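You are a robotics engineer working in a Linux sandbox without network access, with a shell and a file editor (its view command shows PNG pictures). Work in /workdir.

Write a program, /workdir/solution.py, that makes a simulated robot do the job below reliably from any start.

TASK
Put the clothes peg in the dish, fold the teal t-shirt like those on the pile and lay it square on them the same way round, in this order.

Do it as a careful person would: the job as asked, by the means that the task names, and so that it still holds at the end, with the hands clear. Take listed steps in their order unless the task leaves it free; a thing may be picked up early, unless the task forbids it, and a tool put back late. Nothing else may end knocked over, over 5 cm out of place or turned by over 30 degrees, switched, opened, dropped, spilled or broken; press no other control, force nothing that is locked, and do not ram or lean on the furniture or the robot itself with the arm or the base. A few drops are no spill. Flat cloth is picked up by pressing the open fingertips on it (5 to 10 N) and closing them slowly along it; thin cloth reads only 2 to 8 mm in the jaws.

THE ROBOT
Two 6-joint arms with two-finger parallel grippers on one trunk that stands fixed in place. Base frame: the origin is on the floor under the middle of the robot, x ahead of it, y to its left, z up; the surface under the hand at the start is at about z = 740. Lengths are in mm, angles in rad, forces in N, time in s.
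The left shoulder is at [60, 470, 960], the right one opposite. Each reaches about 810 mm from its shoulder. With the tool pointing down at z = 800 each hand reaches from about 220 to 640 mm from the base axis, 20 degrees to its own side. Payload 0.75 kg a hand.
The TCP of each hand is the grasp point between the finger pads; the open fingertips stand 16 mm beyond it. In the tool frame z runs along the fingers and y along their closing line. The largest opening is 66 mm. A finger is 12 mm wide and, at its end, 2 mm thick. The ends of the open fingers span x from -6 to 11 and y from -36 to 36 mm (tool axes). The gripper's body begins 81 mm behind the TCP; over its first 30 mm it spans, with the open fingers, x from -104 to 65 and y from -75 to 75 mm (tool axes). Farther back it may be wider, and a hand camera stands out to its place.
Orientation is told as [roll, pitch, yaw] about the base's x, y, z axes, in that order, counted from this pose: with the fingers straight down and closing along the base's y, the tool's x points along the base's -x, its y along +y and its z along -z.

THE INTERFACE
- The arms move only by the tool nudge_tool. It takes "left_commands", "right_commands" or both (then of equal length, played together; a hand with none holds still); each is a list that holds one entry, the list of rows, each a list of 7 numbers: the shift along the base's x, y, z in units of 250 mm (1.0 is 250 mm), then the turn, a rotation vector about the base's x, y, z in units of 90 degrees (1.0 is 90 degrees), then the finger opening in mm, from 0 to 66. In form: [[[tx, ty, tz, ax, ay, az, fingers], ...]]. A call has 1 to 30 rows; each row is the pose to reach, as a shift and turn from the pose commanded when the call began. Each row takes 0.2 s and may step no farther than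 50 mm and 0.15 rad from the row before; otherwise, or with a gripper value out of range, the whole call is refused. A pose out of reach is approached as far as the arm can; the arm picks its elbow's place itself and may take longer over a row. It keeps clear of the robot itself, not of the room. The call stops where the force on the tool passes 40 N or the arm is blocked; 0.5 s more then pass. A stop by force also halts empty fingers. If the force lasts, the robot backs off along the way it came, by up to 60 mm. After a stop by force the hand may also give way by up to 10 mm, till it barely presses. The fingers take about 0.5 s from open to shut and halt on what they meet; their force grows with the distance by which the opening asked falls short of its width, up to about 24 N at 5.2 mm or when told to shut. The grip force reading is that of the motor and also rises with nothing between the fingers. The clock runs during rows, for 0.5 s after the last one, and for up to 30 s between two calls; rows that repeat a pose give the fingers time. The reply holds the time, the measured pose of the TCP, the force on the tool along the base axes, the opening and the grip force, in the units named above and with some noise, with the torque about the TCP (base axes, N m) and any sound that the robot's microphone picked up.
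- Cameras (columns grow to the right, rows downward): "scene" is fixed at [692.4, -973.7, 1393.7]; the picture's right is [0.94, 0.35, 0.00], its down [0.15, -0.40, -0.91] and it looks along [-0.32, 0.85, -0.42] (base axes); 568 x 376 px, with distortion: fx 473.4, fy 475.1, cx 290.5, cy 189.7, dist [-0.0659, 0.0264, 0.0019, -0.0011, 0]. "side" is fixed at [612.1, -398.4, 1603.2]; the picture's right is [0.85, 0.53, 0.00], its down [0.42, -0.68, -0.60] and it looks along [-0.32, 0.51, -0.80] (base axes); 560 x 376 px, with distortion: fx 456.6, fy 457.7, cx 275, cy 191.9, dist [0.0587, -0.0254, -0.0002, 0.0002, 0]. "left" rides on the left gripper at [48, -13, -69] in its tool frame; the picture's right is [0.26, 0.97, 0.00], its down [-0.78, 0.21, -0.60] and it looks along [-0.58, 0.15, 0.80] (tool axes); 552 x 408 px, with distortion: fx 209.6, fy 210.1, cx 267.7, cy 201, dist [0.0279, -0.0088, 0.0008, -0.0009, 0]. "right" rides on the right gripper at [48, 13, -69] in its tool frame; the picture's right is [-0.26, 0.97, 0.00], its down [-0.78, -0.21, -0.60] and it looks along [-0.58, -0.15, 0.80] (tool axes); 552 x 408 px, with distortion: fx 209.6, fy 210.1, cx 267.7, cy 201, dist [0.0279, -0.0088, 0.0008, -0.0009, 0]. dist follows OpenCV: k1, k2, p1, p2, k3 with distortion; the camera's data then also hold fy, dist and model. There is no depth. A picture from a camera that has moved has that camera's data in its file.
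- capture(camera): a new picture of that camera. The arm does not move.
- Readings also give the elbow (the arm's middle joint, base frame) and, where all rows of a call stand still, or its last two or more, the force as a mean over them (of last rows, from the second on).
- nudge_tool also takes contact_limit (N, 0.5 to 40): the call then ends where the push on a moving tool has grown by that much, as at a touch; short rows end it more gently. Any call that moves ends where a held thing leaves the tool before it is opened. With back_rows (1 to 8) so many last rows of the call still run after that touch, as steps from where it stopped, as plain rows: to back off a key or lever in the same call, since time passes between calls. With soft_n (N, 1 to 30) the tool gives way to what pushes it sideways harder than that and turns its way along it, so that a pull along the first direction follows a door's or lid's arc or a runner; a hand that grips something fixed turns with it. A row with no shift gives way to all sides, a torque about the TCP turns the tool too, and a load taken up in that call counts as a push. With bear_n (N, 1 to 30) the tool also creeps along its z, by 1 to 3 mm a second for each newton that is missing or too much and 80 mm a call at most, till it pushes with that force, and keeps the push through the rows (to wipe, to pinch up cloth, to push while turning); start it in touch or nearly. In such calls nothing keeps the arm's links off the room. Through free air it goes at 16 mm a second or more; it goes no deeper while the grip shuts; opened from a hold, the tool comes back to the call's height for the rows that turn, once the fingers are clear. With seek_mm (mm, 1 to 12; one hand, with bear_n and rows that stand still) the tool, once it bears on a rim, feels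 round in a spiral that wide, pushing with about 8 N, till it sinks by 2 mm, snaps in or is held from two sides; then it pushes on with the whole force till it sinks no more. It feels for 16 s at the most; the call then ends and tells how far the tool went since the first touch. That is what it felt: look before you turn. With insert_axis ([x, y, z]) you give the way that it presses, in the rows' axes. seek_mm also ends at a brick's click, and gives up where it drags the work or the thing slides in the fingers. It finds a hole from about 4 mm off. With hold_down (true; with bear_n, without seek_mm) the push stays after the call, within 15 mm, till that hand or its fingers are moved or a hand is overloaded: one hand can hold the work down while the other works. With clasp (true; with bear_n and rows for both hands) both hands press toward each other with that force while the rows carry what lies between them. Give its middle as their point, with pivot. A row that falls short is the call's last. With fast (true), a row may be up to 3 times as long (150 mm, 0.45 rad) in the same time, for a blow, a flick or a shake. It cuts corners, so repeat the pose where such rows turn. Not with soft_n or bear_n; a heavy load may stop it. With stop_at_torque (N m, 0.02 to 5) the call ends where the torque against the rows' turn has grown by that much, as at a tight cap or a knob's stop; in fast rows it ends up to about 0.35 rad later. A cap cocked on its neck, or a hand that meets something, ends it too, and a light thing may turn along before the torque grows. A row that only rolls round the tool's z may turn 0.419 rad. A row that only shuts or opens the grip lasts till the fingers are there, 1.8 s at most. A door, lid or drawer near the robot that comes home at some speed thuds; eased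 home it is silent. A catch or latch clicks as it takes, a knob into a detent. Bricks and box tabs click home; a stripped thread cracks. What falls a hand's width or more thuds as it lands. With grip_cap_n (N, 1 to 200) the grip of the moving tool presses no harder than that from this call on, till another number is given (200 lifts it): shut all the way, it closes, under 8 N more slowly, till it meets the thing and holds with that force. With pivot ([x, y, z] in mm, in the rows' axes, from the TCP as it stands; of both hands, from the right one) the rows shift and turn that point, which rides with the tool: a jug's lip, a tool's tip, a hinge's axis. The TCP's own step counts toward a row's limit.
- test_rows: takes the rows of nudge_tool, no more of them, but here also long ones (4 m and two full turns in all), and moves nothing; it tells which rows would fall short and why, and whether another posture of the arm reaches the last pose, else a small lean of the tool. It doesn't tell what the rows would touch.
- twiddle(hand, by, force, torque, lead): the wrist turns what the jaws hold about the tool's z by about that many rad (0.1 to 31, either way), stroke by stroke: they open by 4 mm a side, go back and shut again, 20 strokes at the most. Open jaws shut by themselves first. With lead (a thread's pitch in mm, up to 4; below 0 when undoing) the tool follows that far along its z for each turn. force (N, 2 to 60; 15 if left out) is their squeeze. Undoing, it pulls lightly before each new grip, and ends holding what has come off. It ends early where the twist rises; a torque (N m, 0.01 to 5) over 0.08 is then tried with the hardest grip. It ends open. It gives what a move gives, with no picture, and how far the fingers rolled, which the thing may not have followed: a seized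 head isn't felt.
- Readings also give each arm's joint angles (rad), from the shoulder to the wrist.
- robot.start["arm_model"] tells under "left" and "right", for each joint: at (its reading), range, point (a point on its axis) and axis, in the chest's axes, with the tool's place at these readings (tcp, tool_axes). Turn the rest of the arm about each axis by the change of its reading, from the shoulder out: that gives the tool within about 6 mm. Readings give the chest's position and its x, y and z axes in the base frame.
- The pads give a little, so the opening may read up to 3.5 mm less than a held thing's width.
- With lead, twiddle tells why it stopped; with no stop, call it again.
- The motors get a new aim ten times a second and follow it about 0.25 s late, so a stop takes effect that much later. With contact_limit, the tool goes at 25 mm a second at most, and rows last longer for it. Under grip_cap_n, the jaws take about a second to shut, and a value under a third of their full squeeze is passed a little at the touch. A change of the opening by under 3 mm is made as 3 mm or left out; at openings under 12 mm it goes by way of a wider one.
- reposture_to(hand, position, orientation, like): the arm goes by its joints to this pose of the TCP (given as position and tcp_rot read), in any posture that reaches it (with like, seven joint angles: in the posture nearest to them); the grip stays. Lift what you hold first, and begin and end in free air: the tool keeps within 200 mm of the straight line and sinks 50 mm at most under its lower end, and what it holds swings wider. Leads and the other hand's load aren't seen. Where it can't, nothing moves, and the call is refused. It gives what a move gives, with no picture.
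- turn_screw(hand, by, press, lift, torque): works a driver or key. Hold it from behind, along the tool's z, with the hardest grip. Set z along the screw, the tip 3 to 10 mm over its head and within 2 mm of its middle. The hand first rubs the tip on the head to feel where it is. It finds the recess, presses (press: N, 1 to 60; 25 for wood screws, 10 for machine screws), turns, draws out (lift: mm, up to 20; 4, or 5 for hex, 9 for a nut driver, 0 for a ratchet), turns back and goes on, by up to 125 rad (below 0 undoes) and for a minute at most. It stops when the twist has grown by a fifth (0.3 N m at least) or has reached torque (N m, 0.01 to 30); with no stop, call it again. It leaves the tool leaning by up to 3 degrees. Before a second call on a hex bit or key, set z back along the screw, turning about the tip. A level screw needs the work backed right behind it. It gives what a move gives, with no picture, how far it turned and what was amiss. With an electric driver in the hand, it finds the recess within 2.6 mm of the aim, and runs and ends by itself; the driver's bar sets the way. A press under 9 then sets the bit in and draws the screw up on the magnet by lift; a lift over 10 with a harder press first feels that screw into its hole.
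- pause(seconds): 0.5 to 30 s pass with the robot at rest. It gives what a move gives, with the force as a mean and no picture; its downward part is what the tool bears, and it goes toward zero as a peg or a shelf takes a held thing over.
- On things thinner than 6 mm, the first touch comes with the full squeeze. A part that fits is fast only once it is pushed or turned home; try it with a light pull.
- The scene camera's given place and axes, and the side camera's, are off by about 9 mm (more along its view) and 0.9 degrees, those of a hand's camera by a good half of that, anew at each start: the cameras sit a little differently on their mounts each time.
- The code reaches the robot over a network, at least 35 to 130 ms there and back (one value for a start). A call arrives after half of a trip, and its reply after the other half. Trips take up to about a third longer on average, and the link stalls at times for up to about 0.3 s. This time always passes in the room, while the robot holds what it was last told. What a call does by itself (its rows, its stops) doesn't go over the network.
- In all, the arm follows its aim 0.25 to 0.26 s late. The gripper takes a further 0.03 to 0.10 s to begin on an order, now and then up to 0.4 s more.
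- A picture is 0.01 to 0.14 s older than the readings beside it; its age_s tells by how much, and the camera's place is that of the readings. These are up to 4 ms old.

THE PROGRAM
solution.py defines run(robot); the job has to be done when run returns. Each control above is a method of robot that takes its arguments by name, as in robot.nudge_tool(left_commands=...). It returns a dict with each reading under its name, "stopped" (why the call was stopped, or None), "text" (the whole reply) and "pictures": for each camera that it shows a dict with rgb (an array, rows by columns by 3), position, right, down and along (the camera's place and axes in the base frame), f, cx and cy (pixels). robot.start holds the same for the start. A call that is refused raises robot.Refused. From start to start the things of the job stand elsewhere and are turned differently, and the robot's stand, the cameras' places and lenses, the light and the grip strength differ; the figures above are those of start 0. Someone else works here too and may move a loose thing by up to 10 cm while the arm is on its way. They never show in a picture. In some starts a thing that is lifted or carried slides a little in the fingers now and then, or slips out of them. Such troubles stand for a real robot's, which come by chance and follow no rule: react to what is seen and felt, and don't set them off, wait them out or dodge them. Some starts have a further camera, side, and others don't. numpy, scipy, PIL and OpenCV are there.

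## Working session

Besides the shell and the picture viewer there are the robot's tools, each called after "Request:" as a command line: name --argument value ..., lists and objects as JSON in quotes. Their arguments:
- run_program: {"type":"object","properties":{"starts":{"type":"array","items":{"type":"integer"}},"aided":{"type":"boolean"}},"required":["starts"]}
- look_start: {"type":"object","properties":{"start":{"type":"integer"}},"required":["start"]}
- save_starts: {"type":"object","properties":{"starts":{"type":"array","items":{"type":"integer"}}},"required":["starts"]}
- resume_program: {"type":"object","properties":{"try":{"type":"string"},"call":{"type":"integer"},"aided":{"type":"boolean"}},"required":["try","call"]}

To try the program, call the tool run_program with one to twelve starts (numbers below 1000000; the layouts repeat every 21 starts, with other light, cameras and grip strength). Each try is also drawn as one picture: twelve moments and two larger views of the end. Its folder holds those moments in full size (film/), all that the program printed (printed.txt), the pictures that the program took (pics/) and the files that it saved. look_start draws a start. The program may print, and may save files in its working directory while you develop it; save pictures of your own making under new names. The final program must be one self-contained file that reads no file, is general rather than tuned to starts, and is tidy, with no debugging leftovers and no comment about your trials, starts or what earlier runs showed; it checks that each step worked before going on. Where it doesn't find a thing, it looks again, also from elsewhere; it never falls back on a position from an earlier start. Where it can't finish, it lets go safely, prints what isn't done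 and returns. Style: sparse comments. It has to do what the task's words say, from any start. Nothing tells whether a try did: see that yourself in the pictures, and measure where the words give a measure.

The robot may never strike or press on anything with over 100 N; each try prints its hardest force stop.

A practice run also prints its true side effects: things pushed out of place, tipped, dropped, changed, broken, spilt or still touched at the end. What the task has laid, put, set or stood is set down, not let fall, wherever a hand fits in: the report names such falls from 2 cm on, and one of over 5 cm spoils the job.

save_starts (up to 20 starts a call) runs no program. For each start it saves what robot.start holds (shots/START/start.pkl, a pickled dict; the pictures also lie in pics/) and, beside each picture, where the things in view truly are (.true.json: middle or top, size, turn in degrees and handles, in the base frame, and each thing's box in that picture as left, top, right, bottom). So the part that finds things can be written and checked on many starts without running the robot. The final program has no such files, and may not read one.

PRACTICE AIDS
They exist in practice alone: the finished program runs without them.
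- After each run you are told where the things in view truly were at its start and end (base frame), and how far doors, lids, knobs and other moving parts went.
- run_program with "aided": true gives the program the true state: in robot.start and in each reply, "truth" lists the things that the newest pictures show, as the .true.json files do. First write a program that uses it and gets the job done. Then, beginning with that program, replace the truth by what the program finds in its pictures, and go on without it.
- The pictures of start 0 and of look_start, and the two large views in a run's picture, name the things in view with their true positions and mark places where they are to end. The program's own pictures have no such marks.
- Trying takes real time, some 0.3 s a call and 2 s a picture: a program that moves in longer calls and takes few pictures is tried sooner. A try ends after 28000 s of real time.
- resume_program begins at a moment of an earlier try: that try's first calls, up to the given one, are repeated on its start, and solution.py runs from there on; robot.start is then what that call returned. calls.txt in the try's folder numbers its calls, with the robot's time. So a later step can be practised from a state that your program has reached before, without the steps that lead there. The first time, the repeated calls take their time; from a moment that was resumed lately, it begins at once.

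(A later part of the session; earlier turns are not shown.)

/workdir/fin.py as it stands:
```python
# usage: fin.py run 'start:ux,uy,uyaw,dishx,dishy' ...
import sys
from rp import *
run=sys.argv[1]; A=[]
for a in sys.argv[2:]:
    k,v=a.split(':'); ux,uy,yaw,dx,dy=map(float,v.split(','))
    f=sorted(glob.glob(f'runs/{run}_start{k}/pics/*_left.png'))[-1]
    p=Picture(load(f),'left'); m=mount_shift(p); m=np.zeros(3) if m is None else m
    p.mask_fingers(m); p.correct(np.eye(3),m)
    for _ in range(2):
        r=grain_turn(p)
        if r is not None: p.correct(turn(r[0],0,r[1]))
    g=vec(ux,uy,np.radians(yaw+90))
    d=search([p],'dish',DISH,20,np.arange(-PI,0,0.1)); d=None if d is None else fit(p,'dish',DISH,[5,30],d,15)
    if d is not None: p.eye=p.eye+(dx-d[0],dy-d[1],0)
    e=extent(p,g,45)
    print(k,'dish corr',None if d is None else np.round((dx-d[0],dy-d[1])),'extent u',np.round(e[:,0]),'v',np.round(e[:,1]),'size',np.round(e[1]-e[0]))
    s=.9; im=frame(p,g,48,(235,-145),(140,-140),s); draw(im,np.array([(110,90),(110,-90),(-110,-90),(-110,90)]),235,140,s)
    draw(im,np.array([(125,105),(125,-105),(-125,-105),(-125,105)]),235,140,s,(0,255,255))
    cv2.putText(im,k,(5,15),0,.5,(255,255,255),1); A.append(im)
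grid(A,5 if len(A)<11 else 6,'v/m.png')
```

View /workdir/v/n.png

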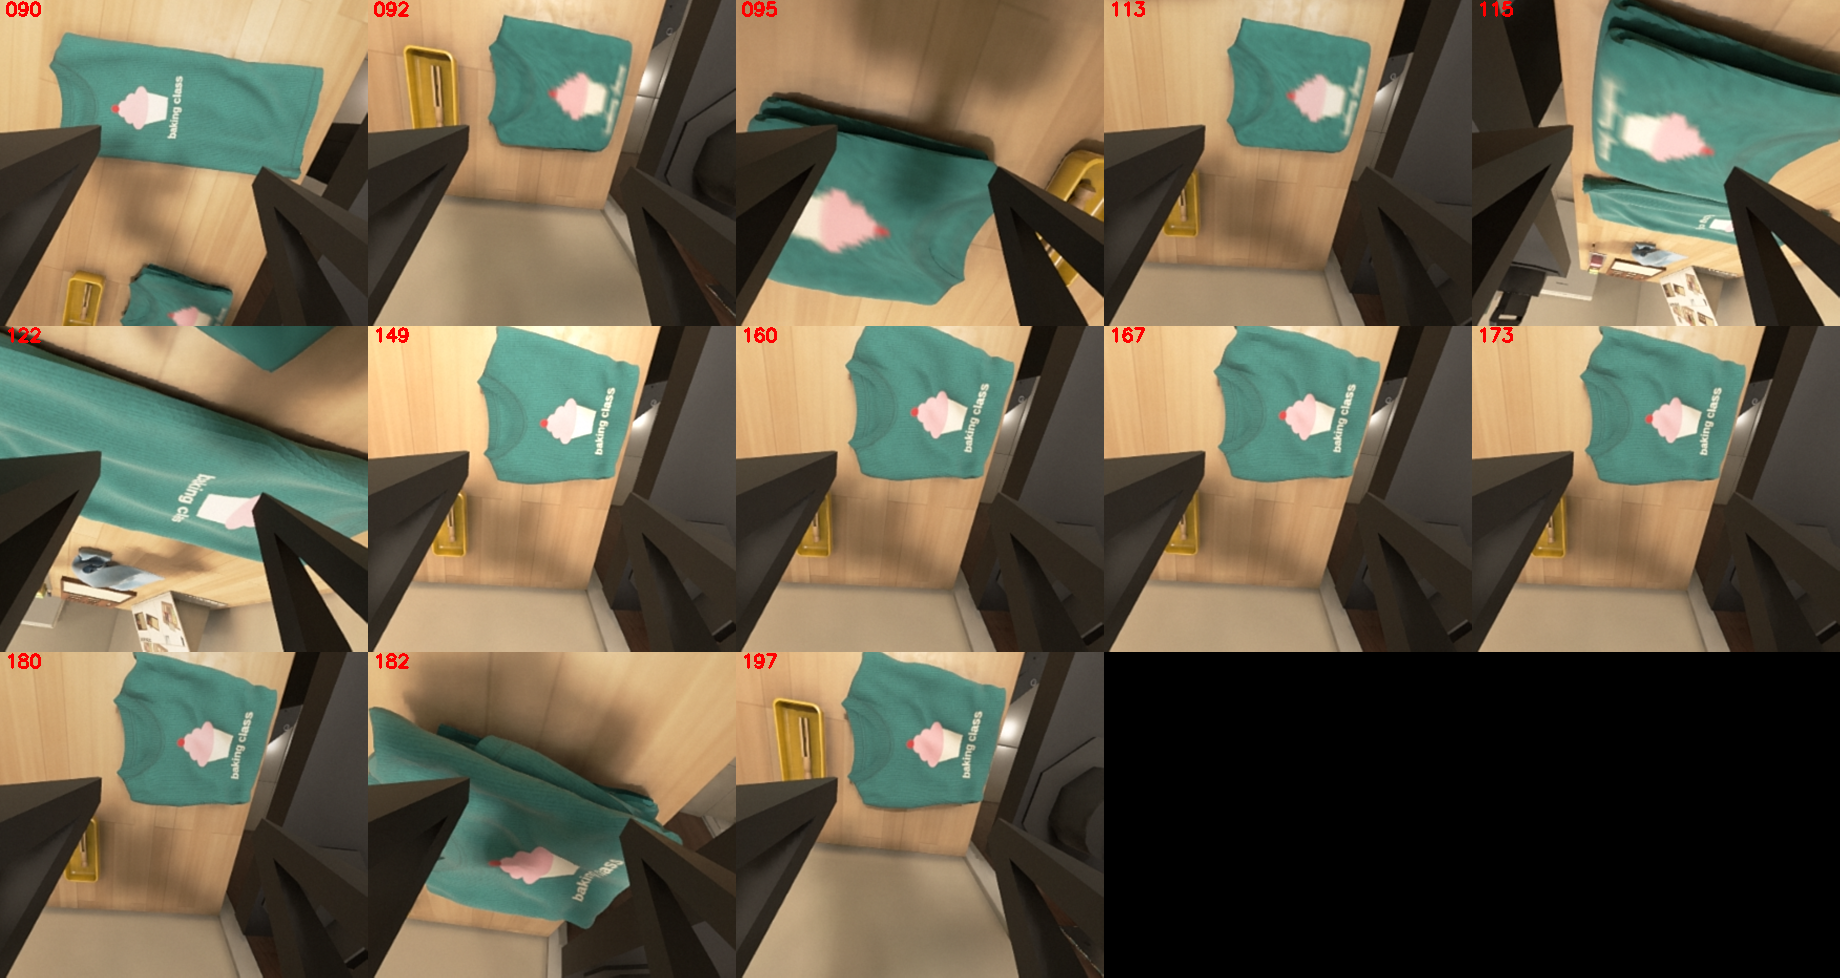

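```bash
cd /workdir && for f in exp9.py exp10.py exp11.py exp12.py exp13.py exp14.py; do echo "=== $f"; cut -c1-190 $f | head -40; done; ls runs/04[27]_*/state_pinched.pkl; grep -E 'SAVED|^ +(packet|K |C |off|edges|high|pinched)' runs/042_start185/notes.txt runs/047_start2117/notes.txt | cut -c6-220
```

```text
=== exp9.py

def pinch2(self, grips, height, force, width):
    self.move({h: [(at(p, height + 55), R, width), (at(p, height + 15), R, width)] for h, (p, R) in grips.items()}, 25)
    self.press({h: height for h in grips}, force)
    touched = {h: at(self.tip(h), 0) for h in grips}
    closing = [*np.arange(width - 5, 2, -5), 0, 0, 0]
    if not self.play({h: [(self.aim(h) - (0, 0, 1.5 + 0.7 * (i % 2)), self.command[h][1], g) for i, g in enumerate(closing)]
                      for h in grips}):
        self.shift({h: (0, 0, -5) for h in grips}, 0)
    self.move({h: [(at(self.aim(h), height + 42), None, 0)] for h in grips}, 25)
    return touched

def run(robot):
    import itertools, random
    job = Job(robot); arms=job.arms
    job.survey(); job.fold_sides()
    V=list(itertools.product((24,15),(9,15),(48,60))); random.Random(dev.variant()*100+int(job.pile[1])).shuffle(V)
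    for u,(inset,force,width) in zip((208,140,75,175,110,208,140,75),V):
        grips={}
        for h in HANDS:
            side, R = SIDE[h], across(h, job.strip, 0.4)
            arms.rise(h,100); arms.go(h,(place(job.strip,u,side*150,130),R,OPEN))
        for h in HANDS:
            side, R = SIDE[h], across(h, job.strip, 0.4)
            arms.go(h, (place(job.strip, u, side * 95, 68), R, OPEN))
            edge = edge_of(arms.look(h), job.strip, u, side)
            if edge is not None: grips[h]=place(job.strip,u,side*(edge-inset)),R
        t=pinch2(arms,grips,7,force,width)
        for h in grips: dev.note("RES",h,u,inset,force,width,float(arms.gap(h)))
        arms.move({h:[(at(t[h],20),None,None)] for h in grips},20)
        arms.press({h:7 for h in grips},6)
        arms.move({h:[(None,None,g) for g in np.arange(12,width+1,6.0)] for h in grips})
        arms.shift({h:(0,0,70) for h in grips})
        if u==208: dev.snap(robot,f"spread{width}{force}{inset}")
    job.see_strip()
=== exp10.py

def run(robot):
    job = Job(robot)
    if done("survey", job.survey): done("peg", job.put_peg_in_dish)
    dev.note("END", job.dish)
=== exp11.py

def stroke(self, way, force, v=35):
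    arms, pose = self.arms, self.bare[0]
    side = np.sign(way)
    fold = place(pose, -100, 0)
    def spot(angle, height):
        p = (*fold[:2], pose[2] + angle)
        return place(p, 150, side * v, height), tool(p[2] + PI / 2), OPEN
    arms.go("left", spot(-way / 400, 130), spot(-way / 400, 80))
    arms.press({"left": 50}, force)
    z, start = arms.aim("left")[2] - TABLE, local(pose, arms.tip("left"))[1]
    extra = 0
    for _ in range(3):
        arms.go("left", spot((way / 2 + extra) / 200, z), step=6)
        left = 0.75 * way - (local(pose, arms.tip("left"))[1] - start)
        if left * side < 2: break
        extra += left * 1.3
    arms.shift({"left": (0, 0, 70)})

def run(robot):
    job = Job(robot); dev.restore(job, 'laid', '026', Emblem); job.has_side = True
    job.arms.last = robot.pause(seconds=0.5)
    for way, force in ((-22, 6), (22, 6), (-22, 10)):
        stroke(job, way, force)
        job.overhang(); dev.corners(job, 'patted'); os.rename('snap_patted.png', f'snap_{way}_{force}.png')
import os
=== exp12.py

def run(robot):
    job = Job(robot); dev.restore(job, 'laid', '029', Emblem)
    job.arms.last = robot.pause(seconds=0.5)
    job.return_pile(); dev.corners(job, 'end')
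=== exp13.py

def run(robot):
    import os
    k=os.getcwd().split('start')[-1]
    job = Job(robot); dev.restore(job, 'laid', {'183':'034','174':'029','185':'033','170':'033'}[k], Emblem)
    job.arms.last = robot.pause(seconds=0.5)
    job.square_up()
=== exp14.py

def run(robot):
    job = Job(robot); arms = job.arms
    arms.park("left"); arms.go("right", (vec(300,-180,860), tool(0), OPEN))
    shown=set()
    for x in (165,195,225,255):
        out=[]
        for yaw in (0,0.8,1.5,-0.8,-1.5):
            for tilt in np.arange(0,1.01,0.1):
                R=turn(0,tilt,0)@tool(yaw); tcp0,R0=arms.command["right"]
                rows=[np.r_[(vec(x,-180,z)-R@TIP-tcp0)/250, rotvec(R@R0.T)/(PI/2), 40].tolist() for z in (815,735)]
                r=robot.test_rows(right_commands=[rows]); t=r["text"]
                k=re.sub(r"[-\d.]+","N",t)[:60]
                if k not in shown: shown.add(k); print(list(r),t[:500])
                if "body" not in t: break
            out.append((yaw,round(float(tilt),1),'short' in t and t[:0]))
        print(x,[o[:2] for o in out])
runs/042_start185/state_pinched.pkl
runs/042_start187/state_pinched.pkl
runs/042_start212/state_pinched.pkl
runs/042_start220/state_pinched.pkl
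runs/042_start230/state_pinched.pkl
runs/042_start251/state_pinched.pkl
runs/047_start10513/state_pinched.pkl
runs/047_start2117/state_pinched.pkl
runs/047_start3331/state_pinched.pkl
042_start185/notes.txt:    pinched left:[637,181,740] right:[300,-26,740] [] [3.3,3.6]
042_start185/notes.txt:    pinched right:[274,55,740] [] [3.3,3.6]
042_start185/notes.txt:    high left:4.6 right:2.4 left:-2.6 right:-3.8
042_start185/notes.txt:    edges [[nan,87,84,80,nan],[83,89,92,92,96]]
042_start185/notes.txt:    C pushed [[-122,-232,2.0],[-111,-281,1.00],[205,-149,1.00],[234,-264,5.0],[298,-181,3.0]] 763 [66,66] [[346,240,0.00],[345,243,-2.0]]
042_start185/notes.txt:    pinched left:[415,79,740] right:[432,-57,740] [] [6.6,6.3]
042_start185/notes.txt:    off left:0.21 right:-0.20 69
042_start185/notes.txt:    SAVED pinched after call 102
042_start185/notes.txt:    packet [347,245,0.01] [[6.7,-5.2],0.12] 0.95 [[-22,-24],[16,10]] [336,229,-0.09]
042_start185/notes.txt:    C laid [[69,36,49],[64,-60,45],[58,23,52],[65,-27,51],[110,-7.0,43]] 822 [66,66] [[346,240,0.00],[345,243,-2.0]]
042_start185/notes.txt:    K laid [[89,-112],[100,101],[-105,84],[-111,-88]] [-10,-7.0] 0.31
042_start185/notes.txt:    SAVED laid after call 118
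042_start185/notes.txt:    packet [347,245,0.01] [[4.3,-1.38],0.15] 0.95 [[-20,-12],[12,16]] [346,235,-0.02]
042_start185/notes.txt:    C patted [[69,39,49],[63,-56,45],[58,25,52],[65,-25,50],[109,-4.8,43]] 822 [66,66] [[345,243,2.0],[344,245,-1.00]]
042_start185/notes.txt:    K patted [[-110,-88],[88,-106],[99,103],[-106,84]] [-10,-5.6] 0.30
042_start185/notes.txt:    packet [347,245,0.01] [[4.6,-5.5],0.10] 0.95 [[-24,-18],[12,8.0]] [350,242,0.05]
042_start185/notes.txt:    C patted [[69,37,48],[63,-58,45],[58,24,51],[65,-27,50],[110,-6.0,43]] 821 [66,66] [[344,240,0.00],[344,243,-2.0]]
042_start185/notes.txt:    K patted [[87,-108],[98,101],[-105,84],[-111,-89]] [-10,-6.0] 0.30
042_start185/notes.txt:    C pushed [[65,47,48],[62,-48,45],[55,33,51],[63,-17,50],[106,1.58,43]] 821 [66,66] [[336,414,4.0],[342,407,1.00]]
042_start185/notes.txt:    C end [[65,47,48],[62,-48,45],[55,33,51],[63,-17,50],[106,1.58,43]] 821 [66,66] [[336,414,4.0],[342,407,1.00]]
042_start185/notes.txt:    K end [[-113,-81],[85,-105],[92,107],[-110,89]] [-13,0.91] 0.31
047_start2117/notes.txt:    pinched left:[635,183,740] right:[297,-29,740] [] [3.4,3.4]
047_start2117/notes.txt:    pinched right:[276,46,740] [] [3.3,3.5]
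047_start2117/notes.txt:    high left:15 right:-0.26 left:-3.0 right:-4.3
047_start2117/notes.txt:    edges [[nan,87,87,85,86],[85,92,93,97,101]]
047_start2117/notes.txt:    C pushed [[-123,-237,2.0],[-102,-276,2.0],[217,-153,1.00],[222,-250,5.0],[299,-177,2.0]] 763 [66,66] [[348,243,-1.00],[347,245,-2.0]]
047_start2117/notes.txt:    pinched left:[412,82,740] right:[435,-51,740] [] [6.4,6.4]
047_start2117/notes.txt:    off left:1.54 right:-1.67 68
047_start2117/notes.txt:    SAVED pinched after call 105
047_start2117/notes.txt:    packet [349,245,-0.00] [[6.0,0.63],0.10] 0.93 [[-20,-22],[16,6.0]] [352,248,0.06]
047_start2117/notes.txt:    C laid [[75,44,47],[58,-36,47],[47,19,47],[43,-43,60],[108,-2.1,43]] 822 [66,66] [[348,243,-1.00],[347,245,-2.0]]
047_start2117/notes.txt:    K laid [[89,-110],[107,88],[-107,87],[-109,-96]] [-14,-5.2] 0.30
047_start2117/notes.txt:    SAVED laid after call 121
047_start2117/notes.txt:    packet [349,245,-0.00] [[3.5,4.5],0.12] 0.92 [[-22,-14],[14,12]] [339,237,-0.04]
047_start2117/notes.txt:    C patted [[75,46,47],[57,-35,47],[46,20,47],[42,-42,60],[107,-0.87,43]] 821 [66,66] [[347,245,1.00],[347,247,-2.0]]
047_start2117/notes.txt:    K patted [[87,-104],[108,89],[-107,90],[-113,-94]] [-14,-3.8] 0.30
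047_start2117/notes.txt:    packet [349,245,-0.00] [[5.5,4.7],0.12] 0.92 [[-20,-14],[14,12]] [342,238,-0.02]
047_start2117/notes.txt:    C patted [[75,46,47],[57,-35,47],[46,20,47],[42,-42,60],[107,-0.87,43]] 821 [66,66] [[347,245,1.00],[347,247,-2.0]]
047_start2117/notes.txt:    K patted [[87,-104],[108,89],[-107,90],[-113,-94]] [-14,-3.8] 0.30
047_start2117/notes.txt:    C pushed [[73,52,47],[57,-29,47],[46,25,47],[42,-36,60],[107,5.6,43]] 820 [66,66] [[360,412,-3.0],[358,404,-3.0]]
047_start2117/notes.txt:    C end [[73,52,47],[57,-29,47],[46,25,47],[42,-36,60],[107,5.6,43]] 820 [66,66] [[360,412,-3.0],[358,404,-3.0]]
047_start2117/notes.txt:    K end [[84,-106],[105,96],[-110,92],[-112,-89]] [-15,1.21] 0.30
```

Request:
run_program --starts '[40007,40009,50011,40011,40014,50014,40016,40019,50018,40021,40023,40024]'

```text
start 40007: the program ran to its end; ended at 248 s after 131 calls; force stops 0; side effects: none; picture: runs/054_start40007/film.png
truly, at the start (base frame, mm): clothes peg middle [289.0, -187.0, 748.0], turned 62.0 degrees; class dish top [545.0, 560.0, 745.0], turned -90.0 degrees; teal t-shirt middle [468.0, 190.0, 742.0], its own corners (two of the hem, then the upper outer ends) [[237.0, 357.0, 742.0], [237.0, 24.0, 742.0], [583.0, -62.0, 743.0], [583.0, 442.0, 743.0]], the middle of its top edge [671.0, 190.0, 742.0], 100% lying open; folded teal t-shirt middle [354.0, 548.0, 771.0], turned -87.0 degrees; folded teal t-shirt middle [354.0, 553.0, 750.0], turned -89.0 degrees; dish middle [545.0, 560.0, 755.0], turned -90.0 degrees; napkin middle [440.0, -230.0, 755.0], its own corners [[436.0, -138.0, 741.0], [396.0, -224.0, 741.0], [435.0, -387.0, 741.0], [569.0, -201.0, 741.0]], 31% lying open; flavour card middle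 [255.0, -310.0, 773.0], turned -90.0 degrees
truly, at the end (base frame, mm): clothes peg middle [534.0, 566.0, 753.0], turned 91.0 degrees; class dish top [542.0, 560.0, 745.0], turned -89.0 degrees; teal t-shirt middle [334.0, 537.0, 797.0], its own corners (two of the hem, then the upper outer ends) [[431.0, 575.0, 789.0], [427.0, 528.0, 788.0], [385.0, 536.0, 790.0], [394.0, 488.0, 804.0]], the middle of its top edge [447.0, 554.0, 783.0], 26% lying open; flavour card middle [255.0, -310.0, 773.0], turned -90.0 degrees; iced petit four middle [277.0, -430.0, 764.0], turned -96.0 degrees; napkin middle [440.0, -230.0, 755.0], its own corners [[436.0, -138.0, 741.0], [396.0, -224.0, 741.0], [435.0, -387.0, 741.0], [569.0, -201.0, 741.0]], 31% lying open; iced petit four middle [277.0, -507.0, 763.0], turned -92.0 degrees; folded teal t-shirt middle [337.0, 543.0, 771.0], turned -82.0 degrees; sample plate middle [277.0, -545.0, 743.0], turned -90.0 degrees; folded teal t-shirt middle [342.0, 544.0, 750.0], turned -83.0 degrees; iced petit four middle [277.0, -584.0, 763.0], turned -86.0 degrees; dish middle [542.0, 560.0, 755.0], turned -89.0 degrees; door lever middle [39.0, 772.0, 1021.0], turned to -0.0 degrees (shut 0.0, open 40.0); iced petit four middle [277.0, -661.0, 763.0], turned -87.0 degrees
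truly, parts that move: door lever turns from 0 (shut) to 40 (open) degrees: -0 at the start, -0 to -0 on the way, -0 at the end

start 40009: the program ran to its end; ended at 234 s after 123 calls; force stops 0; side effects: none; picture: runs/054_start40009/film.png
truly, at the start (base frame, mm): clothes peg middle [334.0, -112.0, 748.0], turned 7.0 degrees; class dish top [545.0, 460.0, 745.0], turned -90.0 degrees; teal t-shirt middle [468.0, 90.0, 742.0], its own corners (two of the hem, then the upper outer ends) [[237.0, 257.0, 742.0], [237.0, -76.0, 742.0], [583.0, -162.0, 743.0], [583.0, 342.0, 743.0]], the middle of its top edge [671.0, 90.0, 742.0], 100% lying open; folded teal t-shirt middle [363.0, 433.0, 771.0], turned -85.0 degrees; folded teal t-shirt middle [364.0, 439.0, 750.0], turned -88.0 degrees; dish middle [545.0, 460.0, 755.0], turned -90.0 degrees; napkin middle [440.0, -330.0, 755.0], its own corners [[436.0, -238.0, 741.0], [396.0, -324.0, 741.0], [435.0, -487.0, 741.0], [569.0, -301.0, 741.0]], 31% lying open
truly, at the end (base frame, mm): clothes peg middle [538.0, 457.0, 753.0], turned -89.0 degrees; class dish top [543.0, 460.0, 745.0], turned -89.0 degrees; teal t-shirt middle [347.0, 440.0, 796.0], its own corners (two of the hem, then the upper outer ends) [[437.0, 487.0, 786.0], [419.0, 420.0, 785.0], [392.0, 451.0, 788.0], [418.0, 410.0, 795.0]], the middle of its top edge [466.0, 438.0, 783.0], 28% lying open; flavour card middle [255.0, -410.0, 773.0], turned -90.0 degrees; napkin middle [440.0, -330.0, 755.0], its own corners [[436.0, -238.0, 741.0], [396.0, -324.0, 741.0], [435.0, -487.0, 741.0], [569.0, -301.0, 741.0]], 31% lying open; iced petit four middle [277.0, -530.0, 764.0], turned -96.0 degrees; folded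 teal t-shirt middle [361.0, 435.0, 771.0], turned -90.0 degrees; folded teal t-shirt middle [364.0, 431.0, 750.0], turned -90.0 degrees; iced petit four middle [277.0, -607.0, 763.0], turned -92.0 degrees; dish middle [543.0, 460.0, 755.0], turned -89.0 degrees; sample plate middle [277.0, -645.0, 743.0], turned -90.0 degrees; door lever middle [39.0, 672.0, 1021.0], turned to -0.0 degrees (shut 0.0, open 40.0); iced petit four middle [277.0, -684.0, 763.0], turned -86.0 degrees
truly, parts that move: door lever turns from 0 (shut) to 40 (open) degrees: -0 at the start, -0 to -0 on the way, -0 at the end

start 50011: the program ran to its end; ended at 267 s after 145 calls; force stops 0; side effects: none; picture: runs/054_start50011/film.png
truly, at the start (base frame, mm): clothes peg middle [294.0, -223.0, 748.0], turned -11.0 degrees; class dish top [545.0, 460.0, 745.0], turned -90.0 degrees; teal t-shirt middle [468.0, 90.0, 742.0], its own corners (two of the hem, then the upper outer ends) [[237.0, 257.0, 742.0], [237.0, -76.0, 742.0], [583.0, -162.0, 743.0], [583.0, 342.0, 743.0]], the middle of its top edge [671.0, 90.0, 742.0], 100% lying open; folded teal t-shirt middle [348.0, 486.0, 771.0], turned -89.0 degrees; folded teal t-shirt middle [346.0, 490.0, 750.0], turned -91.0 degrees; dish middle [545.0, 460.0, 755.0], turned -90.0 degrees; napkin middle [440.0, -330.0, 755.0], its own corners [[436.0, -238.0, 741.0], [396.0, -324.0, 741.0], [435.0, -487.0, 741.0], [569.0, -301.0, 741.0]], 31% lying open; flavour card middle [255.0, -410.0, 773.0], turned -90.0 degrees
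truly, at the end (base frame, mm): clothes peg middle [533.0, 456.0, 753.0], turned -88.0 degrees; class dish top [539.0, 461.0, 745.0], turned -87.0 degrees; teal t-shirt middle [324.0, 494.0, 795.0], its own corners (two of the hem, then the upper outer ends) [[417.0, 533.0, 790.0], [400.0, 460.0, 789.0], [370.0, 545.0, 791.0], [390.0, 469.0, 796.0]], the middle of its top edge [440.0, 501.0, 783.0], 29% lying open; flavour card middle [255.0, -410.0, 773.0], turned -90.0 degrees; napkin middle [440.0, -330.0, 755.0], its own corners [[436.0, -238.0, 741.0], [396.0, -324.0, 741.0], [435.0, -487.0, 741.0], [569.0, -301.0, 741.0]], 31% lying open; iced petit four middle [277.0, -530.0, 764.0], turned -96.0 degrees; folded teal t-shirt middle [338.0, 492.0, 771.0], turned -86.0 degrees; folded teal t-shirt middle [343.0, 489.0, 750.0], turned -87.0 degrees; iced petit four middle [277.0, -607.0, 763.0], turned -92.0 degrees; door lever middle [39.0, 672.0, 1021.0], turned to -0.0 degrees (shut 0.0, open 40.0); dish middle [539.0, 461.0, 755.0], turned -87.0 degrees; sample plate middle [277.0, -645.0, 743.0], turned -90.0 degrees; iced petit four middle [277.0, -684.0, 763.0], turned -86.0 degrees
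truly, parts that move: door lever turns from 0 (shut) to 40 (open) degrees: -0 at the start, -0 to -0 on the way, -0 at the end

start 40011: the program ran to its end; ended at 238 s after 129 calls; force stops 0; side effects: none; picture: runs/054_start40011/film.png
truly, at the start (base frame, mm): clothes peg middle [315.0, -189.0, 748.0], turned -22.0 degrees; class dish top [545.0, 460.0, 745.0], turned -90.0 degrees; teal t-shirt middle [468.0, 90.0, 742.0], its own corners (two of the hem, then the upper outer ends) [[237.0, 257.0, 742.0], [237.0, -76.0, 742.0], [583.0, -162.0, 743.0], [583.0, 342.0, 743.0]], the middle of its top edge [671.0, 90.0, 742.0], 100% lying open; folded teal t-shirt middle [360.0, 428.0, 771.0], turned -90.0 degrees; folded teal t-shirt middle [358.0, 430.0, 750.0], turned -93.0 degrees; dish middle [545.0, 460.0, 755.0], turned -90.0 degrees; napkin middle [440.0, -330.0, 755.0], its own corners [[436.0, -238.0, 741.0], [396.0, -324.0, 741.0], [435.0, -487.0, 741.0], [569.0, -301.0, 741.0]], 31% lying open; flavour card middle [255.0, -410.0, 773.0], turned -90.0 degrees
truly, at the end (base frame, mm): clothes peg middle [545.0, 461.0, 753.0], turned -91.0 degrees; class dish top [545.0, 460.0, 745.0], turned -90.0 degrees; teal t-shirt middle [345.0, 426.0, 796.0], its own corners (two of the hem, then the upper outer ends) [[438.0, 459.0, 791.0], [432.0, 379.0, 786.0], [397.0, 435.0, 787.0], [407.0, 372.0, 809.0]], the middle of its top edge [463.0, 422.0, 783.0], 26% lying open; flavour card middle [255.0, -410.0, 773.0], turned -90.0 degrees; napkin middle [440.0, -330.0, 755.0], its own corners [[436.0, -238.0, 741.0], [396.0, -324.0, 741.0], [435.0, -487.0, 741.0], [569.0, -301.0, 741.0]], 31% lying open; iced petit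 four middle [277.0, -530.0, 764.0], turned -96.0 degrees; folded teal t-shirt middle [357.0, 431.0, 771.0], turned -90.0 degrees; folded teal t-shirt middle [357.0, 426.0, 750.0], turned -90.0 degrees; iced petit four middle [277.0, -607.0, 763.0], turned -92.0 degrees; dish middle [545.0, 460.0, 755.0], turned -90.0 degrees; sample plate middle [277.0, -645.0, 743.0], turned -90.0 degrees; door lever middle [39.0, 672.0, 1021.0], turned to -0.0 degrees (shut 0.0, open 40.0); iced petit four middle [277.0, -684.0, 763.0], turned -86.0 degrees
truly, parts that move: door lever turns from 0 (shut) to 40 (open) degrees: -0 at the start, -0 to -0 on the way, -0 at the end

start 40014: the program ran to its end; ended at 248 s after 131 calls; force stops 0; side effects: none; picture: runs/054_start40014/film.png
truly, at the start (base frame, mm): clothes peg middle [328.0, -193.0, 748.0], turned 7.0 degrees; class dish top [545.0, 460.0, 745.0], turned -90.0 degrees; teal t-shirt middle [468.0, 90.0, 742.0], its own corners (two of the hem, then the upper outer ends) [[237.0, 256.0, 742.0], [237.0, -77.0, 742.0], [583.0, -163.0, 743.0], [583.0, 342.0, 743.0]], the middle of its top edge [671.0, 90.0, 742.0], 100% lying open; folded teal t-shirt middle [350.0, 447.0, 771.0], turned -88.0 degrees; folded teal t-shirt middle [348.0, 450.0, 750.0], turned -91.0 degrees; napkin middle [440.0, -330.0, 755.0], its own corners [[436.0, -238.0, 741.0], [396.0, -324.0, 741.0], [434.0, -487.0, 741.0], [569.0, -301.0, 741.0]], 31% lying open; dish middle [545.0, 460.0, 755.0], turned -90.0 degrees; flavour card middle [255.0, -410.0, 773.0], turned -90.0 degrees
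truly, at the end (base frame, mm): clothes peg middle [536.0, 459.0, 753.0], turned -92.0 degrees; class dish top [540.0, 461.0, 745.0], turned -88.0 degrees; teal t-shirt middle [329.0, 446.0, 796.0], its own corners (two of the hem, then the upper outer ends) [[424.0, 481.0, 791.0], [425.0, 406.0, 791.0], [392.0, 472.0, 791.0], [373.0, 391.0, 810.0]], the middle of its top edge [441.0, 449.0, 783.0], 26% lying open; flavour card middle [255.0, -410.0, 773.0], turned -90.0 degrees; napkin middle [440.0, -330.0, 755.0], its own corners [[436.0, -238.0, 741.0], [396.0, -324.0, 741.0], [434.0, -487.0, 741.0], [569.0, -301.0, 741.0]], 31% lying open; iced petit four middle [277.0, -530.0, 764.0], turned -96.0 degrees; folded teal t-shirt middle [340.0, 452.0, 771.0], turned -90.0 degrees; folded teal t-shirt middle [342.0, 447.0, 750.0], turned -90.0 degrees; iced petit four middle [277.0, -607.0, 763.0], turned -92.0 degrees; dish middle [540.0, 461.0, 755.0], turned -88.0 degrees; door lever middle [39.0, 672.0, 1021.0], turned to -0.0 degrees (shut 0.0, open 40.0); sample plate middle [277.0, -645.0, 743.0], turned -90.0 degrees; iced petit four middle [277.0, -684.0, 763.0], turned -86.0 degrees
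truly, parts that move: door lever turns from 0 (shut) to 40 (open) degrees: -0 at the start, -0 to -0 on the way, -0 at the end

start 50014: the program ran to its end; ended at 269 s after 143 calls; force stops 0; side effects: none; picture: runs/054_start50014/film.png
truly, at the start (base frame, mm): clothes peg middle [286.0, -173.0, 748.0], turned -17.0 degrees; class dish top [495.0, 460.0, 745.0], turned -90.0 degrees; teal t-shirt middle [418.0, 90.0, 742.0], its own corners (two of the hem, then the upper outer ends) [[187.0, 256.0, 742.0], [187.0, -77.0, 742.0], [533.0, -163.0, 743.0], [533.0, 342.0, 743.0]], the middle of its top edge [621.0, 90.0, 742.0], 100% lying open; folded teal t-shirt middle [310.0, 418.0, 771.0], turned -93.0 degrees; folded teal t-shirt middle [309.0, 419.0, 750.0], turned -96.0 degrees; dish middle [495.0, 460.0, 755.0], turned -90.0 degrees; napkin middle [390.0, -330.0, 755.0], its own corners [[386.0, -238.0, 741.0], [346.0, -324.0, 741.0], [384.0, -487.0, 741.0], [519.0, -301.0, 741.0]], 31% lying open
truly, at the end (base frame, mm): clothes peg middle [501.0, 461.0, 753.0], turned -90.0 degrees; class dish top [499.0, 460.0, 745.0], turned -90.0 degrees; teal t-shirt middle [321.0, 420.0, 797.0], its own corners (two of the hem, then the upper outer ends) [[393.0, 447.0, 787.0], [380.0, 373.0, 786.0], [362.0, 428.0, 786.0], [394.0, 380.0, 788.0]], the middle of its top edge [443.0, 406.0, 772.0], 29% lying open; napkin middle [390.0, -330.0, 755.0], its own corners [[386.0, -238.0, 741.0], [346.0, -324.0, 741.0], [384.0, -487.0, 741.0], [519.0, -301.0, 741.0]], 31% lying open; flavour card middle [205.0, -410.0, 773.0], turned -90.0 degrees; iced petit four middle [227.0, -530.0, 764.0], turned -96.0 degrees; folded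 teal t-shirt middle [324.0, 421.0, 771.0], turned -96.0 degrees; folded teal t-shirt middle [323.0, 412.0, 750.0], turned -95.0 degrees; iced petit four middle [227.0, -607.0, 763.0], turned -92.0 degrees; dish middle [499.0, 460.0, 755.0], turned -90.0 degrees; sample plate middle [227.0, -645.0, 743.0], turned -90.0 degrees; iced petit four middle [227.0, -684.0, 763.0], turned -86.0 degrees; door lever middle [-11.0, 672.0, 1021.0], turned to -0.0 degrees (shut 0.0, open 40.0)
truly, parts that move: door lever turns from 0 (shut) to 40 (open) degrees: -0 at the start, -0 to -0 on the way, -0 at the end

start 40016: the program ran to its end; ended at 293 s after 167 calls; force stops 0; side effects: none; picture: runs/054_start40016/film.png
truly, at the start (base frame, mm): clothes peg middle [276.0, -212.0, 748.0], turned -70.0 degrees; class dish top [545.0, 460.0, 745.0], turned -90.0 degrees; teal t-shirt middle [468.0, 90.0, 742.0], its own corners (two of the hem, then the upper outer ends) [[237.0, 256.0, 742.0], [237.0, -77.0, 742.0], [583.0, -163.0, 743.0], [583.0, 342.0, 743.0]], the middle of its top edge [671.0, 90.0, 742.0], 100% lying open; folded teal t-shirt middle [367.0, 454.0, 771.0], turned -88.0 degrees; folded teal t-shirt middle [365.0, 458.0, 750.0], turned -91.0 degrees; dish middle [545.0, 460.0, 755.0], turned -90.0 degrees; napkin middle [440.0, -330.0, 755.0], its own corners [[436.0, -238.0, 741.0], [396.0, -324.0, 741.0], [434.0, -487.0, 741.0], [569.0, -301.0, 741.0]], 31% lying open
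truly, at the end (base frame, mm): clothes peg middle [542.0, 455.0, 753.0], turned -90.0 degrees; class dish top [546.0, 460.0, 745.0], turned -90.0 degrees; teal t-shirt middle [361.0, 460.0, 792.0], its own corners (two of the hem, then the upper outer ends) [[445.0, 539.0, 788.0], [455.0, 433.0, 786.0], [437.0, 488.0, 787.0], [418.0, 429.0, 800.0]], the middle of its top edge [472.0, 465.0, 783.0], 30% lying open; flavour card middle [255.0, -410.0, 773.0], turned -90.0 degrees; napkin middle [440.0, -330.0, 755.0], its own corners [[436.0, -238.0, 741.0], [396.0, -324.0, 741.0], [434.0, -487.0, 741.0], [569.0, -301.0, 741.0]], 31% lying open; iced petit four middle [277.0, -530.0, 764.0], turned -96.0 degrees; folded teal t-shirt middle [369.0, 450.0, 771.0], turned -90.0 degrees; folded teal t-shirt middle [372.0, 446.0, 750.0], turned -89.0 degrees; iced petit four middle [277.0, -607.0, 763.0], turned -92.0 degrees; dish middle [546.0, 460.0, 755.0], turned -90.0 degrees; sample plate middle [277.0, -645.0, 743.0], turned -90.0 degrees; door lever middle [39.0, 672.0, 1021.0], turned to -0.0 degrees (shut 0.0, open 40.0); iced petit four middle [277.0, -684.0, 763.0], turned -86.0 degrees
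truly, parts that move: door lever turns from 0 (shut) to 40 (open) degrees: -0 at the start, -0 to -0 on the way, -0 at the end

start 40019: the program ran to its end; ended at 267 s after 136 calls; force stops 0; side effects: none; picture: runs/054_start40019/film.png
truly, at the start (base frame, mm): clothes peg middle [283.0, -108.0, 748.0], turned 17.0 degrees; class dish top [545.0, 460.0, 745.0], turned -90.0 degrees; teal t-shirt middle [468.0, 90.0, 742.0], its own corners (two of the hem, then the upper outer ends) [[237.0, 256.0, 742.0], [237.0, -77.0, 742.0], [583.0, -163.0, 743.0], [583.0, 342.0, 743.0]], the middle of its top edge [671.0, 90.0, 742.0], 100% lying open; folded teal t-shirt middle [354.0, 476.0, 771.0], turned -91.0 degrees; dish middle [545.0, 460.0, 755.0], turned -90.0 degrees; folded teal t-shirt middle [352.0, 478.0, 750.0], turned -94.0 degrees
truly, at the end (base frame, mm): clothes peg middle [544.0, 454.0, 753.0], turned -90.0 degrees; class dish top [547.0, 460.0, 745.0], turned -90.0 degrees; teal t-shirt middle [342.0, 487.0, 795.0], its own corners (two of the hem, then the upper outer ends) [[424.0, 521.0, 789.0], [421.0, 457.0, 788.0], [402.0, 497.0, 790.0], [408.0, 453.0, 803.0]], the middle of its top edge [462.0, 487.0, 783.0], 29% lying open; flavour card middle [255.0, -410.0, 773.0], turned -90.0 degrees; napkin middle [440.0, -330.0, 755.0], its own corners [[436.0, -238.0, 741.0], [396.0, -324.0, 741.0], [434.0, -487.0, 741.0], [569.0, -301.0, 741.0]], 31% lying open; iced petit four middle [277.0, -530.0, 764.0], turned -96.0 degrees; folded teal t-shirt middle [355.0, 478.0, 771.0], turned -91.0 degrees; folded teal t-shirt middle [358.0, 472.0, 750.0], turned -91.0 degrees; iced petit four middle [277.0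, -607.0, 763.0], turned -92.0 degrees; dish middle [547.0, 460.0, 755.0], turned -90.0 degrees; door lever middle [39.0, 672.0, 1021.0], turned to -0.0 degrees (shut 0.0, open 40.0); sample plate middle [277.0, -645.0, 743.0], turned -90.0 degrees; iced petit four middle [277.0, -684.0, 763.0], turned -86.0 degrees
truly, parts that move: door lever turns from 0 (shut) to 40 (open) degrees: -0 at the start, -0 to -0 on the way, -0 at the end

start 50018: the program ran to its end; ended at 241 s after 139 calls; force stops 0; side effects: none; picture: runs/054_start50018/film.png
truly, at the start (base frame, mm): clothes peg middle [385.0, -154.0, 748.0], turned -93.0 degrees; class dish top [545.0, 460.0, 745.0], turned -90.0 degrees; teal t-shirt middle [468.0, 90.0, 742.0], its own corners (two of the hem, then the upper outer ends) [[237.0, 256.0, 742.0], [237.0, -77.0, 742.0], [583.0, -163.0, 743.0], [583.0, 342.0, 743.0]], the middle of its top edge [671.0, 90.0, 742.0], 100% lying open; folded teal t-shirt middle [351.0, 416.0, 771.0], turned -89.0 degrees; folded teal t-shirt middle [349.0, 420.0, 750.0], turned -92.0 degrees; dish middle [545.0, 460.0, 755.0], turned -90.0 degrees
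truly, at the end (base frame, mm): clothes peg middle [552.0, 457.0, 753.0], turned -88.0 degrees; class dish top [550.0, 460.0, 745.0], turned -90.0 degrees; teal t-shirt middle [349.0, 415.0, 794.0], its own corners (two of the hem, then the upper outer ends) [[434.0, 464.0, 792.0], [422.0, 371.0, 788.0], [415.0, 426.0, 786.0], [400.0, 363.0, 803.0]], the middle of its top edge [471.0, 418.0, 782.0], 29% lying open; flavour card middle [255.0, -410.0, 773.0], turned -90.0 degrees; napkin middle [440.0, -330.0, 755.0], its own corners [[436.0, -238.0, 741.0], [396.0, -324.0, 741.0], [434.0, -487.0, 741.0], [569.0, -301.0, 741.0]], 31% lying open; iced petit four middle [277.0, -530.0, 764.0], turned -96.0 degrees; folded teal t-shirt middle [355.0, 417.0, 771.0], turned -88.0 degrees; folded teal t-shirt middle [357.0, 412.0, 750.0], turned -89.0 degrees; iced petit four middle [277.0, -607.0, 763.0], turned -92.0 degrees; dish middle [550.0, 460.0, 755.0], turned -90.0 degrees; sample plate middle [277.0, -645.0, 743.0], turned -90.0 degrees; door lever middle [39.0, 672.0, 1021.0], turned to -0.0 degrees (shut 0.0, open 40.0); iced petit four middle [277.0, -684.0, 763.0], turned -86.0 degrees
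truly, parts that move: door lever turns from 0 (shut) to 40 (open) degrees: -0 at the start, -0 to -0 on the way, -0 at the end

start 40021: the program ran to its end; ended at 206 s after 112 calls; force stops 0; side effects: none; picture: runs/054_start40021/film.png
truly, at the start (base frame, mm): clothes peg middle [314.0, -108.0, 748.0], turned 164.0 degrees; class dish top [545.0, 460.0, 745.0], turned -90.0 degrees; teal t-shirt middle [468.0, 90.0, 742.0], its own corners (two of the hem, then the upper outer ends) [[237.0, 256.0, 742.0], [237.0, -77.0, 742.0], [583.0, -163.0, 743.0], [583.0, 342.0, 743.0]], the middle of its top edge [671.0, 90.0, 742.0], 100% lying open; folded teal t-shirt middle [351.0, 454.0, 771.0], turned -91.0 degrees; folded teal t-shirt middle [349.0, 456.0, 750.0], turned -93.0 degrees; dish middle [545.0, 460.0, 755.0], turned -90.0 degrees; napkin middle [440.0, -330.0, 755.0], its own corners [[436.0, -238.0, 741.0], [396.0, -324.0, 741.0], [434.0, -487.0, 741.0], [569.0, -301.0, 741.0]], 31% lying open
truly, at the end (base frame, mm): clothes peg middle [531.0, 460.0, 753.0], turned 93.0 degrees; class dish top [539.0, 460.0, 745.0], turned -87.0 degrees; teal t-shirt middle [345.0, 465.0, 798.0], its own corners (two of the hem, then the upper outer ends) [[421.0, 486.0, 792.0], [410.0, 430.0, 790.0], [394.0, 455.0, 791.0], [397.0, 412.0, 804.0]], the middle of its top edge [464.0, 464.0, 783.0], 29% lying open; flavour card middle [255.0, -410.0, 773.0], turned -90.0 degrees; napkin middle [440.0, -330.0, 755.0], its own corners [[436.0, -238.0, 741.0], [396.0, -324.0, 741.0], [434.0, -487.0, 741.0], [569.0, -301.0, 741.0]], 31% lying open; iced petit four middle [277.0, -530.0, 764.0], turned -96.0 degrees; folded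 teal t-shirt middle [357.0, 458.0, 771.0], turned -90.0 degrees; folded teal t-shirt middle [360.0, 453.0, 750.0], turned -90.0 degrees; iced petit four middle [277.0, -607.0, 763.0], turned -92.0 degrees; dish middle [539.0, 460.0, 755.0], turned -87.0 degrees; door lever middle [39.0, 672.0, 1021.0], turned to -0.0 degrees (shut 0.0, open 40.0); sample plate middle [277.0, -645.0, 743.0], turned -90.0 degrees; iced petit four middle [277.0, -684.0, 763.0], turned -86.0 degrees
truly, parts that move: door lever turns from 0 (shut) to 40 (open) degrees: -0 at the start, -0 to -0 on the way, -0 at the end

start 40023: the program ran to its end; ended at 249 s after 145 calls; force stops 0; side effects: none; picture: runs/054_start40023/film.png
truly, at the start (base frame, mm): clothes peg middle [266.0, -113.0, 748.0], turned 150.0 degrees; class dish top [495.0, 460.0, 745.0], turned -90.0 degrees; teal t-shirt middle [418.0, 90.0, 742.0], its own corners (two of the hem, then the upper outer ends) [[187.0, 257.0, 742.0], [187.0, -76.0, 742.0], [533.0, -162.0, 743.0], [533.0, 342.0, 743.0]], the middle of its top edge [621.0, 90.0, 742.0], 100% lying open; dish middle [495.0, 460.0, 755.0], turned -90.0 degrees; folded teal t-shirt middle [308.0, 447.0, 771.0], turned -88.0 degrees; folded teal t-shirt middle [306.0, 451.0, 750.0], turned -90.0 degrees; napkin middle [390.0, -330.0, 755.0], its own corners [[386.0, -238.0, 741.0], [346.0, -324.0, 741.0], [385.0, -487.0, 741.0], [519.0, -301.0, 741.0]], 31% lying open
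truly, at the end (base frame, mm): clothes peg middle [492.0, 466.0, 753.0], turned 90.0 degrees; class dish top [496.0, 460.0, 745.0], turned -89.0 degrees; teal t-shirt middle [324.0, 442.0, 795.0], its own corners (two of the hem, then the upper outer ends) [[406.0, 469.0, 788.0], [410.0, 388.0, 788.0], [378.0, 469.0, 792.0], [377.0, 394.0, 799.0]], the middle of its top edge [442.0, 460.0, 782.0], 29% lying open; napkin middle [390.0, -330.0, 755.0], its own corners [[386.0, -238.0, 741.0], [346.0, -324.0, 741.0], [385.0, -487.0, 741.0], [519.0, -301.0, 741.0]], 31% lying open; flavour card middle [205.0, -410.0, 773.0], turned -90.0 degrees; iced petit four middle [227.0, -530.0, 764.0], turned -96.0 degrees; folded teal t-shirt middle [327.0, 448.0, 771.0], turned -86.0 degrees; folded teal t-shirt middle [328.0, 443.0, 750.0], turned -88.0 degrees; dish middle [496.0, 460.0, 755.0], turned -89.0 degrees; iced petit four middle [227.0, -607.0, 763.0], turned -92.0 degrees; sample plate middle [227.0, -645.0, 743.0], turned -90.0 degrees; door lever middle [-11.0, 672.0, 1021.0], turned to -0.0 degrees (shut 0.0, open 40.0); iced petit four middle [227.0, -684.0, 763.0], turned -86.0 degrees
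truly, parts that move: door lever turns from 0 (shut) to 40 (open) degrees: -0 at the start, -0 to -0 on the way, -0 at the end

start 40024: the program ran to its end; ended at 241 s after 131 calls; force stops 0; side effects: none; picture: runs/054_start40024/film.png
truly, at the start (base frame, mm): clothes peg middle [297.0, -236.0, 748.0], turned -107.0 degrees; class dish top [545.0, 460.0, 745.0], turned -90.0 degrees; teal t-shirt middle [468.0, 90.0, 742.0], its own corners (two of the hem, then the upper outer ends) [[237.0, 256.0, 742.0], [237.0, -77.0, 742.0], [583.0, -163.0, 743.0], [583.0, 342.0, 743.0]], the middle of its top edge [671.0, 90.0, 742.0], 100% lying open; folded teal t-shirt middle [361.0, 459.0, 771.0], turned -90.0 degrees; folded teal t-shirt middle [360.0, 461.0, 750.0], turned -92.0 degrees; napkin middle [440.0, -330.0, 755.0], its own corners [[436.0, -238.0, 741.0], [396.0, -324.0, 741.0], [434.0, -487.0, 741.0], [569.0, -301.0, 741.0]], 31% lying open; dish middle [545.0, 460.0, 755.0], turned -90.0 degrees
truly, at the end (base frame, mm): clothes peg middle [536.0, 459.0, 753.0], turned -88.0 degrees; class dish top [542.0, 460.0, 745.0], turned -88.0 degrees; teal t-shirt middle [354.0, 476.0, 796.0], its own corners (two of the hem, then the upper outer ends) [[442.0, 511.0, 790.0], [446.0, 455.0, 788.0], [402.0, 483.0, 786.0], [414.0, 428.0, 805.0]], the middle of its top edge [470.0, 472.0, 783.0], 27% lying open; flavour card middle [255.0, -410.0, 773.0], turned -90.0 degrees; napkin middle [440.0, -330.0, 755.0], its own corners [[436.0, -238.0, 741.0], [396.0, -324.0, 741.0], [434.0, -487.0, 741.0], [569.0, -301.0, 741.0]], 31% lying open; iced petit four middle [277.0, -530.0, 764.0], turned -96.0 degrees; folded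 teal t-shirt middle [366.0, 464.0, 771.0], turned -92.0 degrees; folded teal t-shirt middle [363.0, 457.0, 750.0], turned -92.0 degrees; iced petit four middle [277.0, -607.0, 763.0], turned -92.0 degrees; dish middle [542.0, 460.0, 755.0], turned -88.0 degrees; door lever middle [39.0, 672.0, 1021.0], turned to -0.0 degrees (shut 0.0, open 40.0); sample plate middle [277.0, -645.0, 743.0], turned -90.0 degrees; iced petit four middle [277.0, -684.0, 763.0], turned -86.0 degrees
truly, parts that move: door lever turns from 0 (shut) to 40 (open) degrees: -0 at the start, -0 to -0 on the way, -0 at the end
```

```bash
cd /workdir; cat runs/054_*/printed.txt; timeout 550 python3 fin.py 054 40007:337,543,-82,542,560 40009:361,435,-90,543,460 50011:338,492,-86,539,461 40011:357,431,-90,545,460 40014:340,452,-90,540,461 50014:324,421,-96,499,460 40016:369,450,-90,546,460 40019:355,478,-91,547,460 50018:355,417,-88,550,460 40021:357,458,-90,539,460 40023:327,448,-86,496,460 40024:366,464,-92,542,460
```

```text
40007 dish corr [-5. 26.] extent u [-122.  122.] v [-98.  86.] size [244. 184.]
40009 dish corr [ 5. -2.] extent u [-128.  118.] v [-88. 110.] size [246. 198.]
50011 dish corr [ 3. 16.] extent u [-134.  114.] v [-94. 110.] size [248. 204.]
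40011 dish corr [-7.  1.] extent u [-126.  118.] v [-92.  90.] size [244. 182.]
40014 dish corr [-8. 14.] extent u [-124.  110.] v [-98.  86.] size [234. 184.]
50014 dish corr [ 0. 10.] extent u [-118.  130.] v [-98.  98.] size [248. 196.]
40016 dish corr [14. 15.] extent u [-122.  116.] v [-96. 116.] size [238. 212.]
40019 dish corr [-3.  3.] extent u [-128.  116.] v [-84. 112.] size [244. 196.]
50018 dish corr [16. -9.] extent u [-118.  124.] v [-104.   92.] size [242. 196.]
40021 dish corr [4. 6.] extent u [-124.  114.] v [-86. 118.] size [238. 204.]
40023 dish corr [-1. 13.] extent u [-120.  124.] v [-104.   94.] size [244. 198.]
40024 dish corr [-5.  3.] extent u [-124.  110.] v [-88. 112.] size [234. 200.]
```

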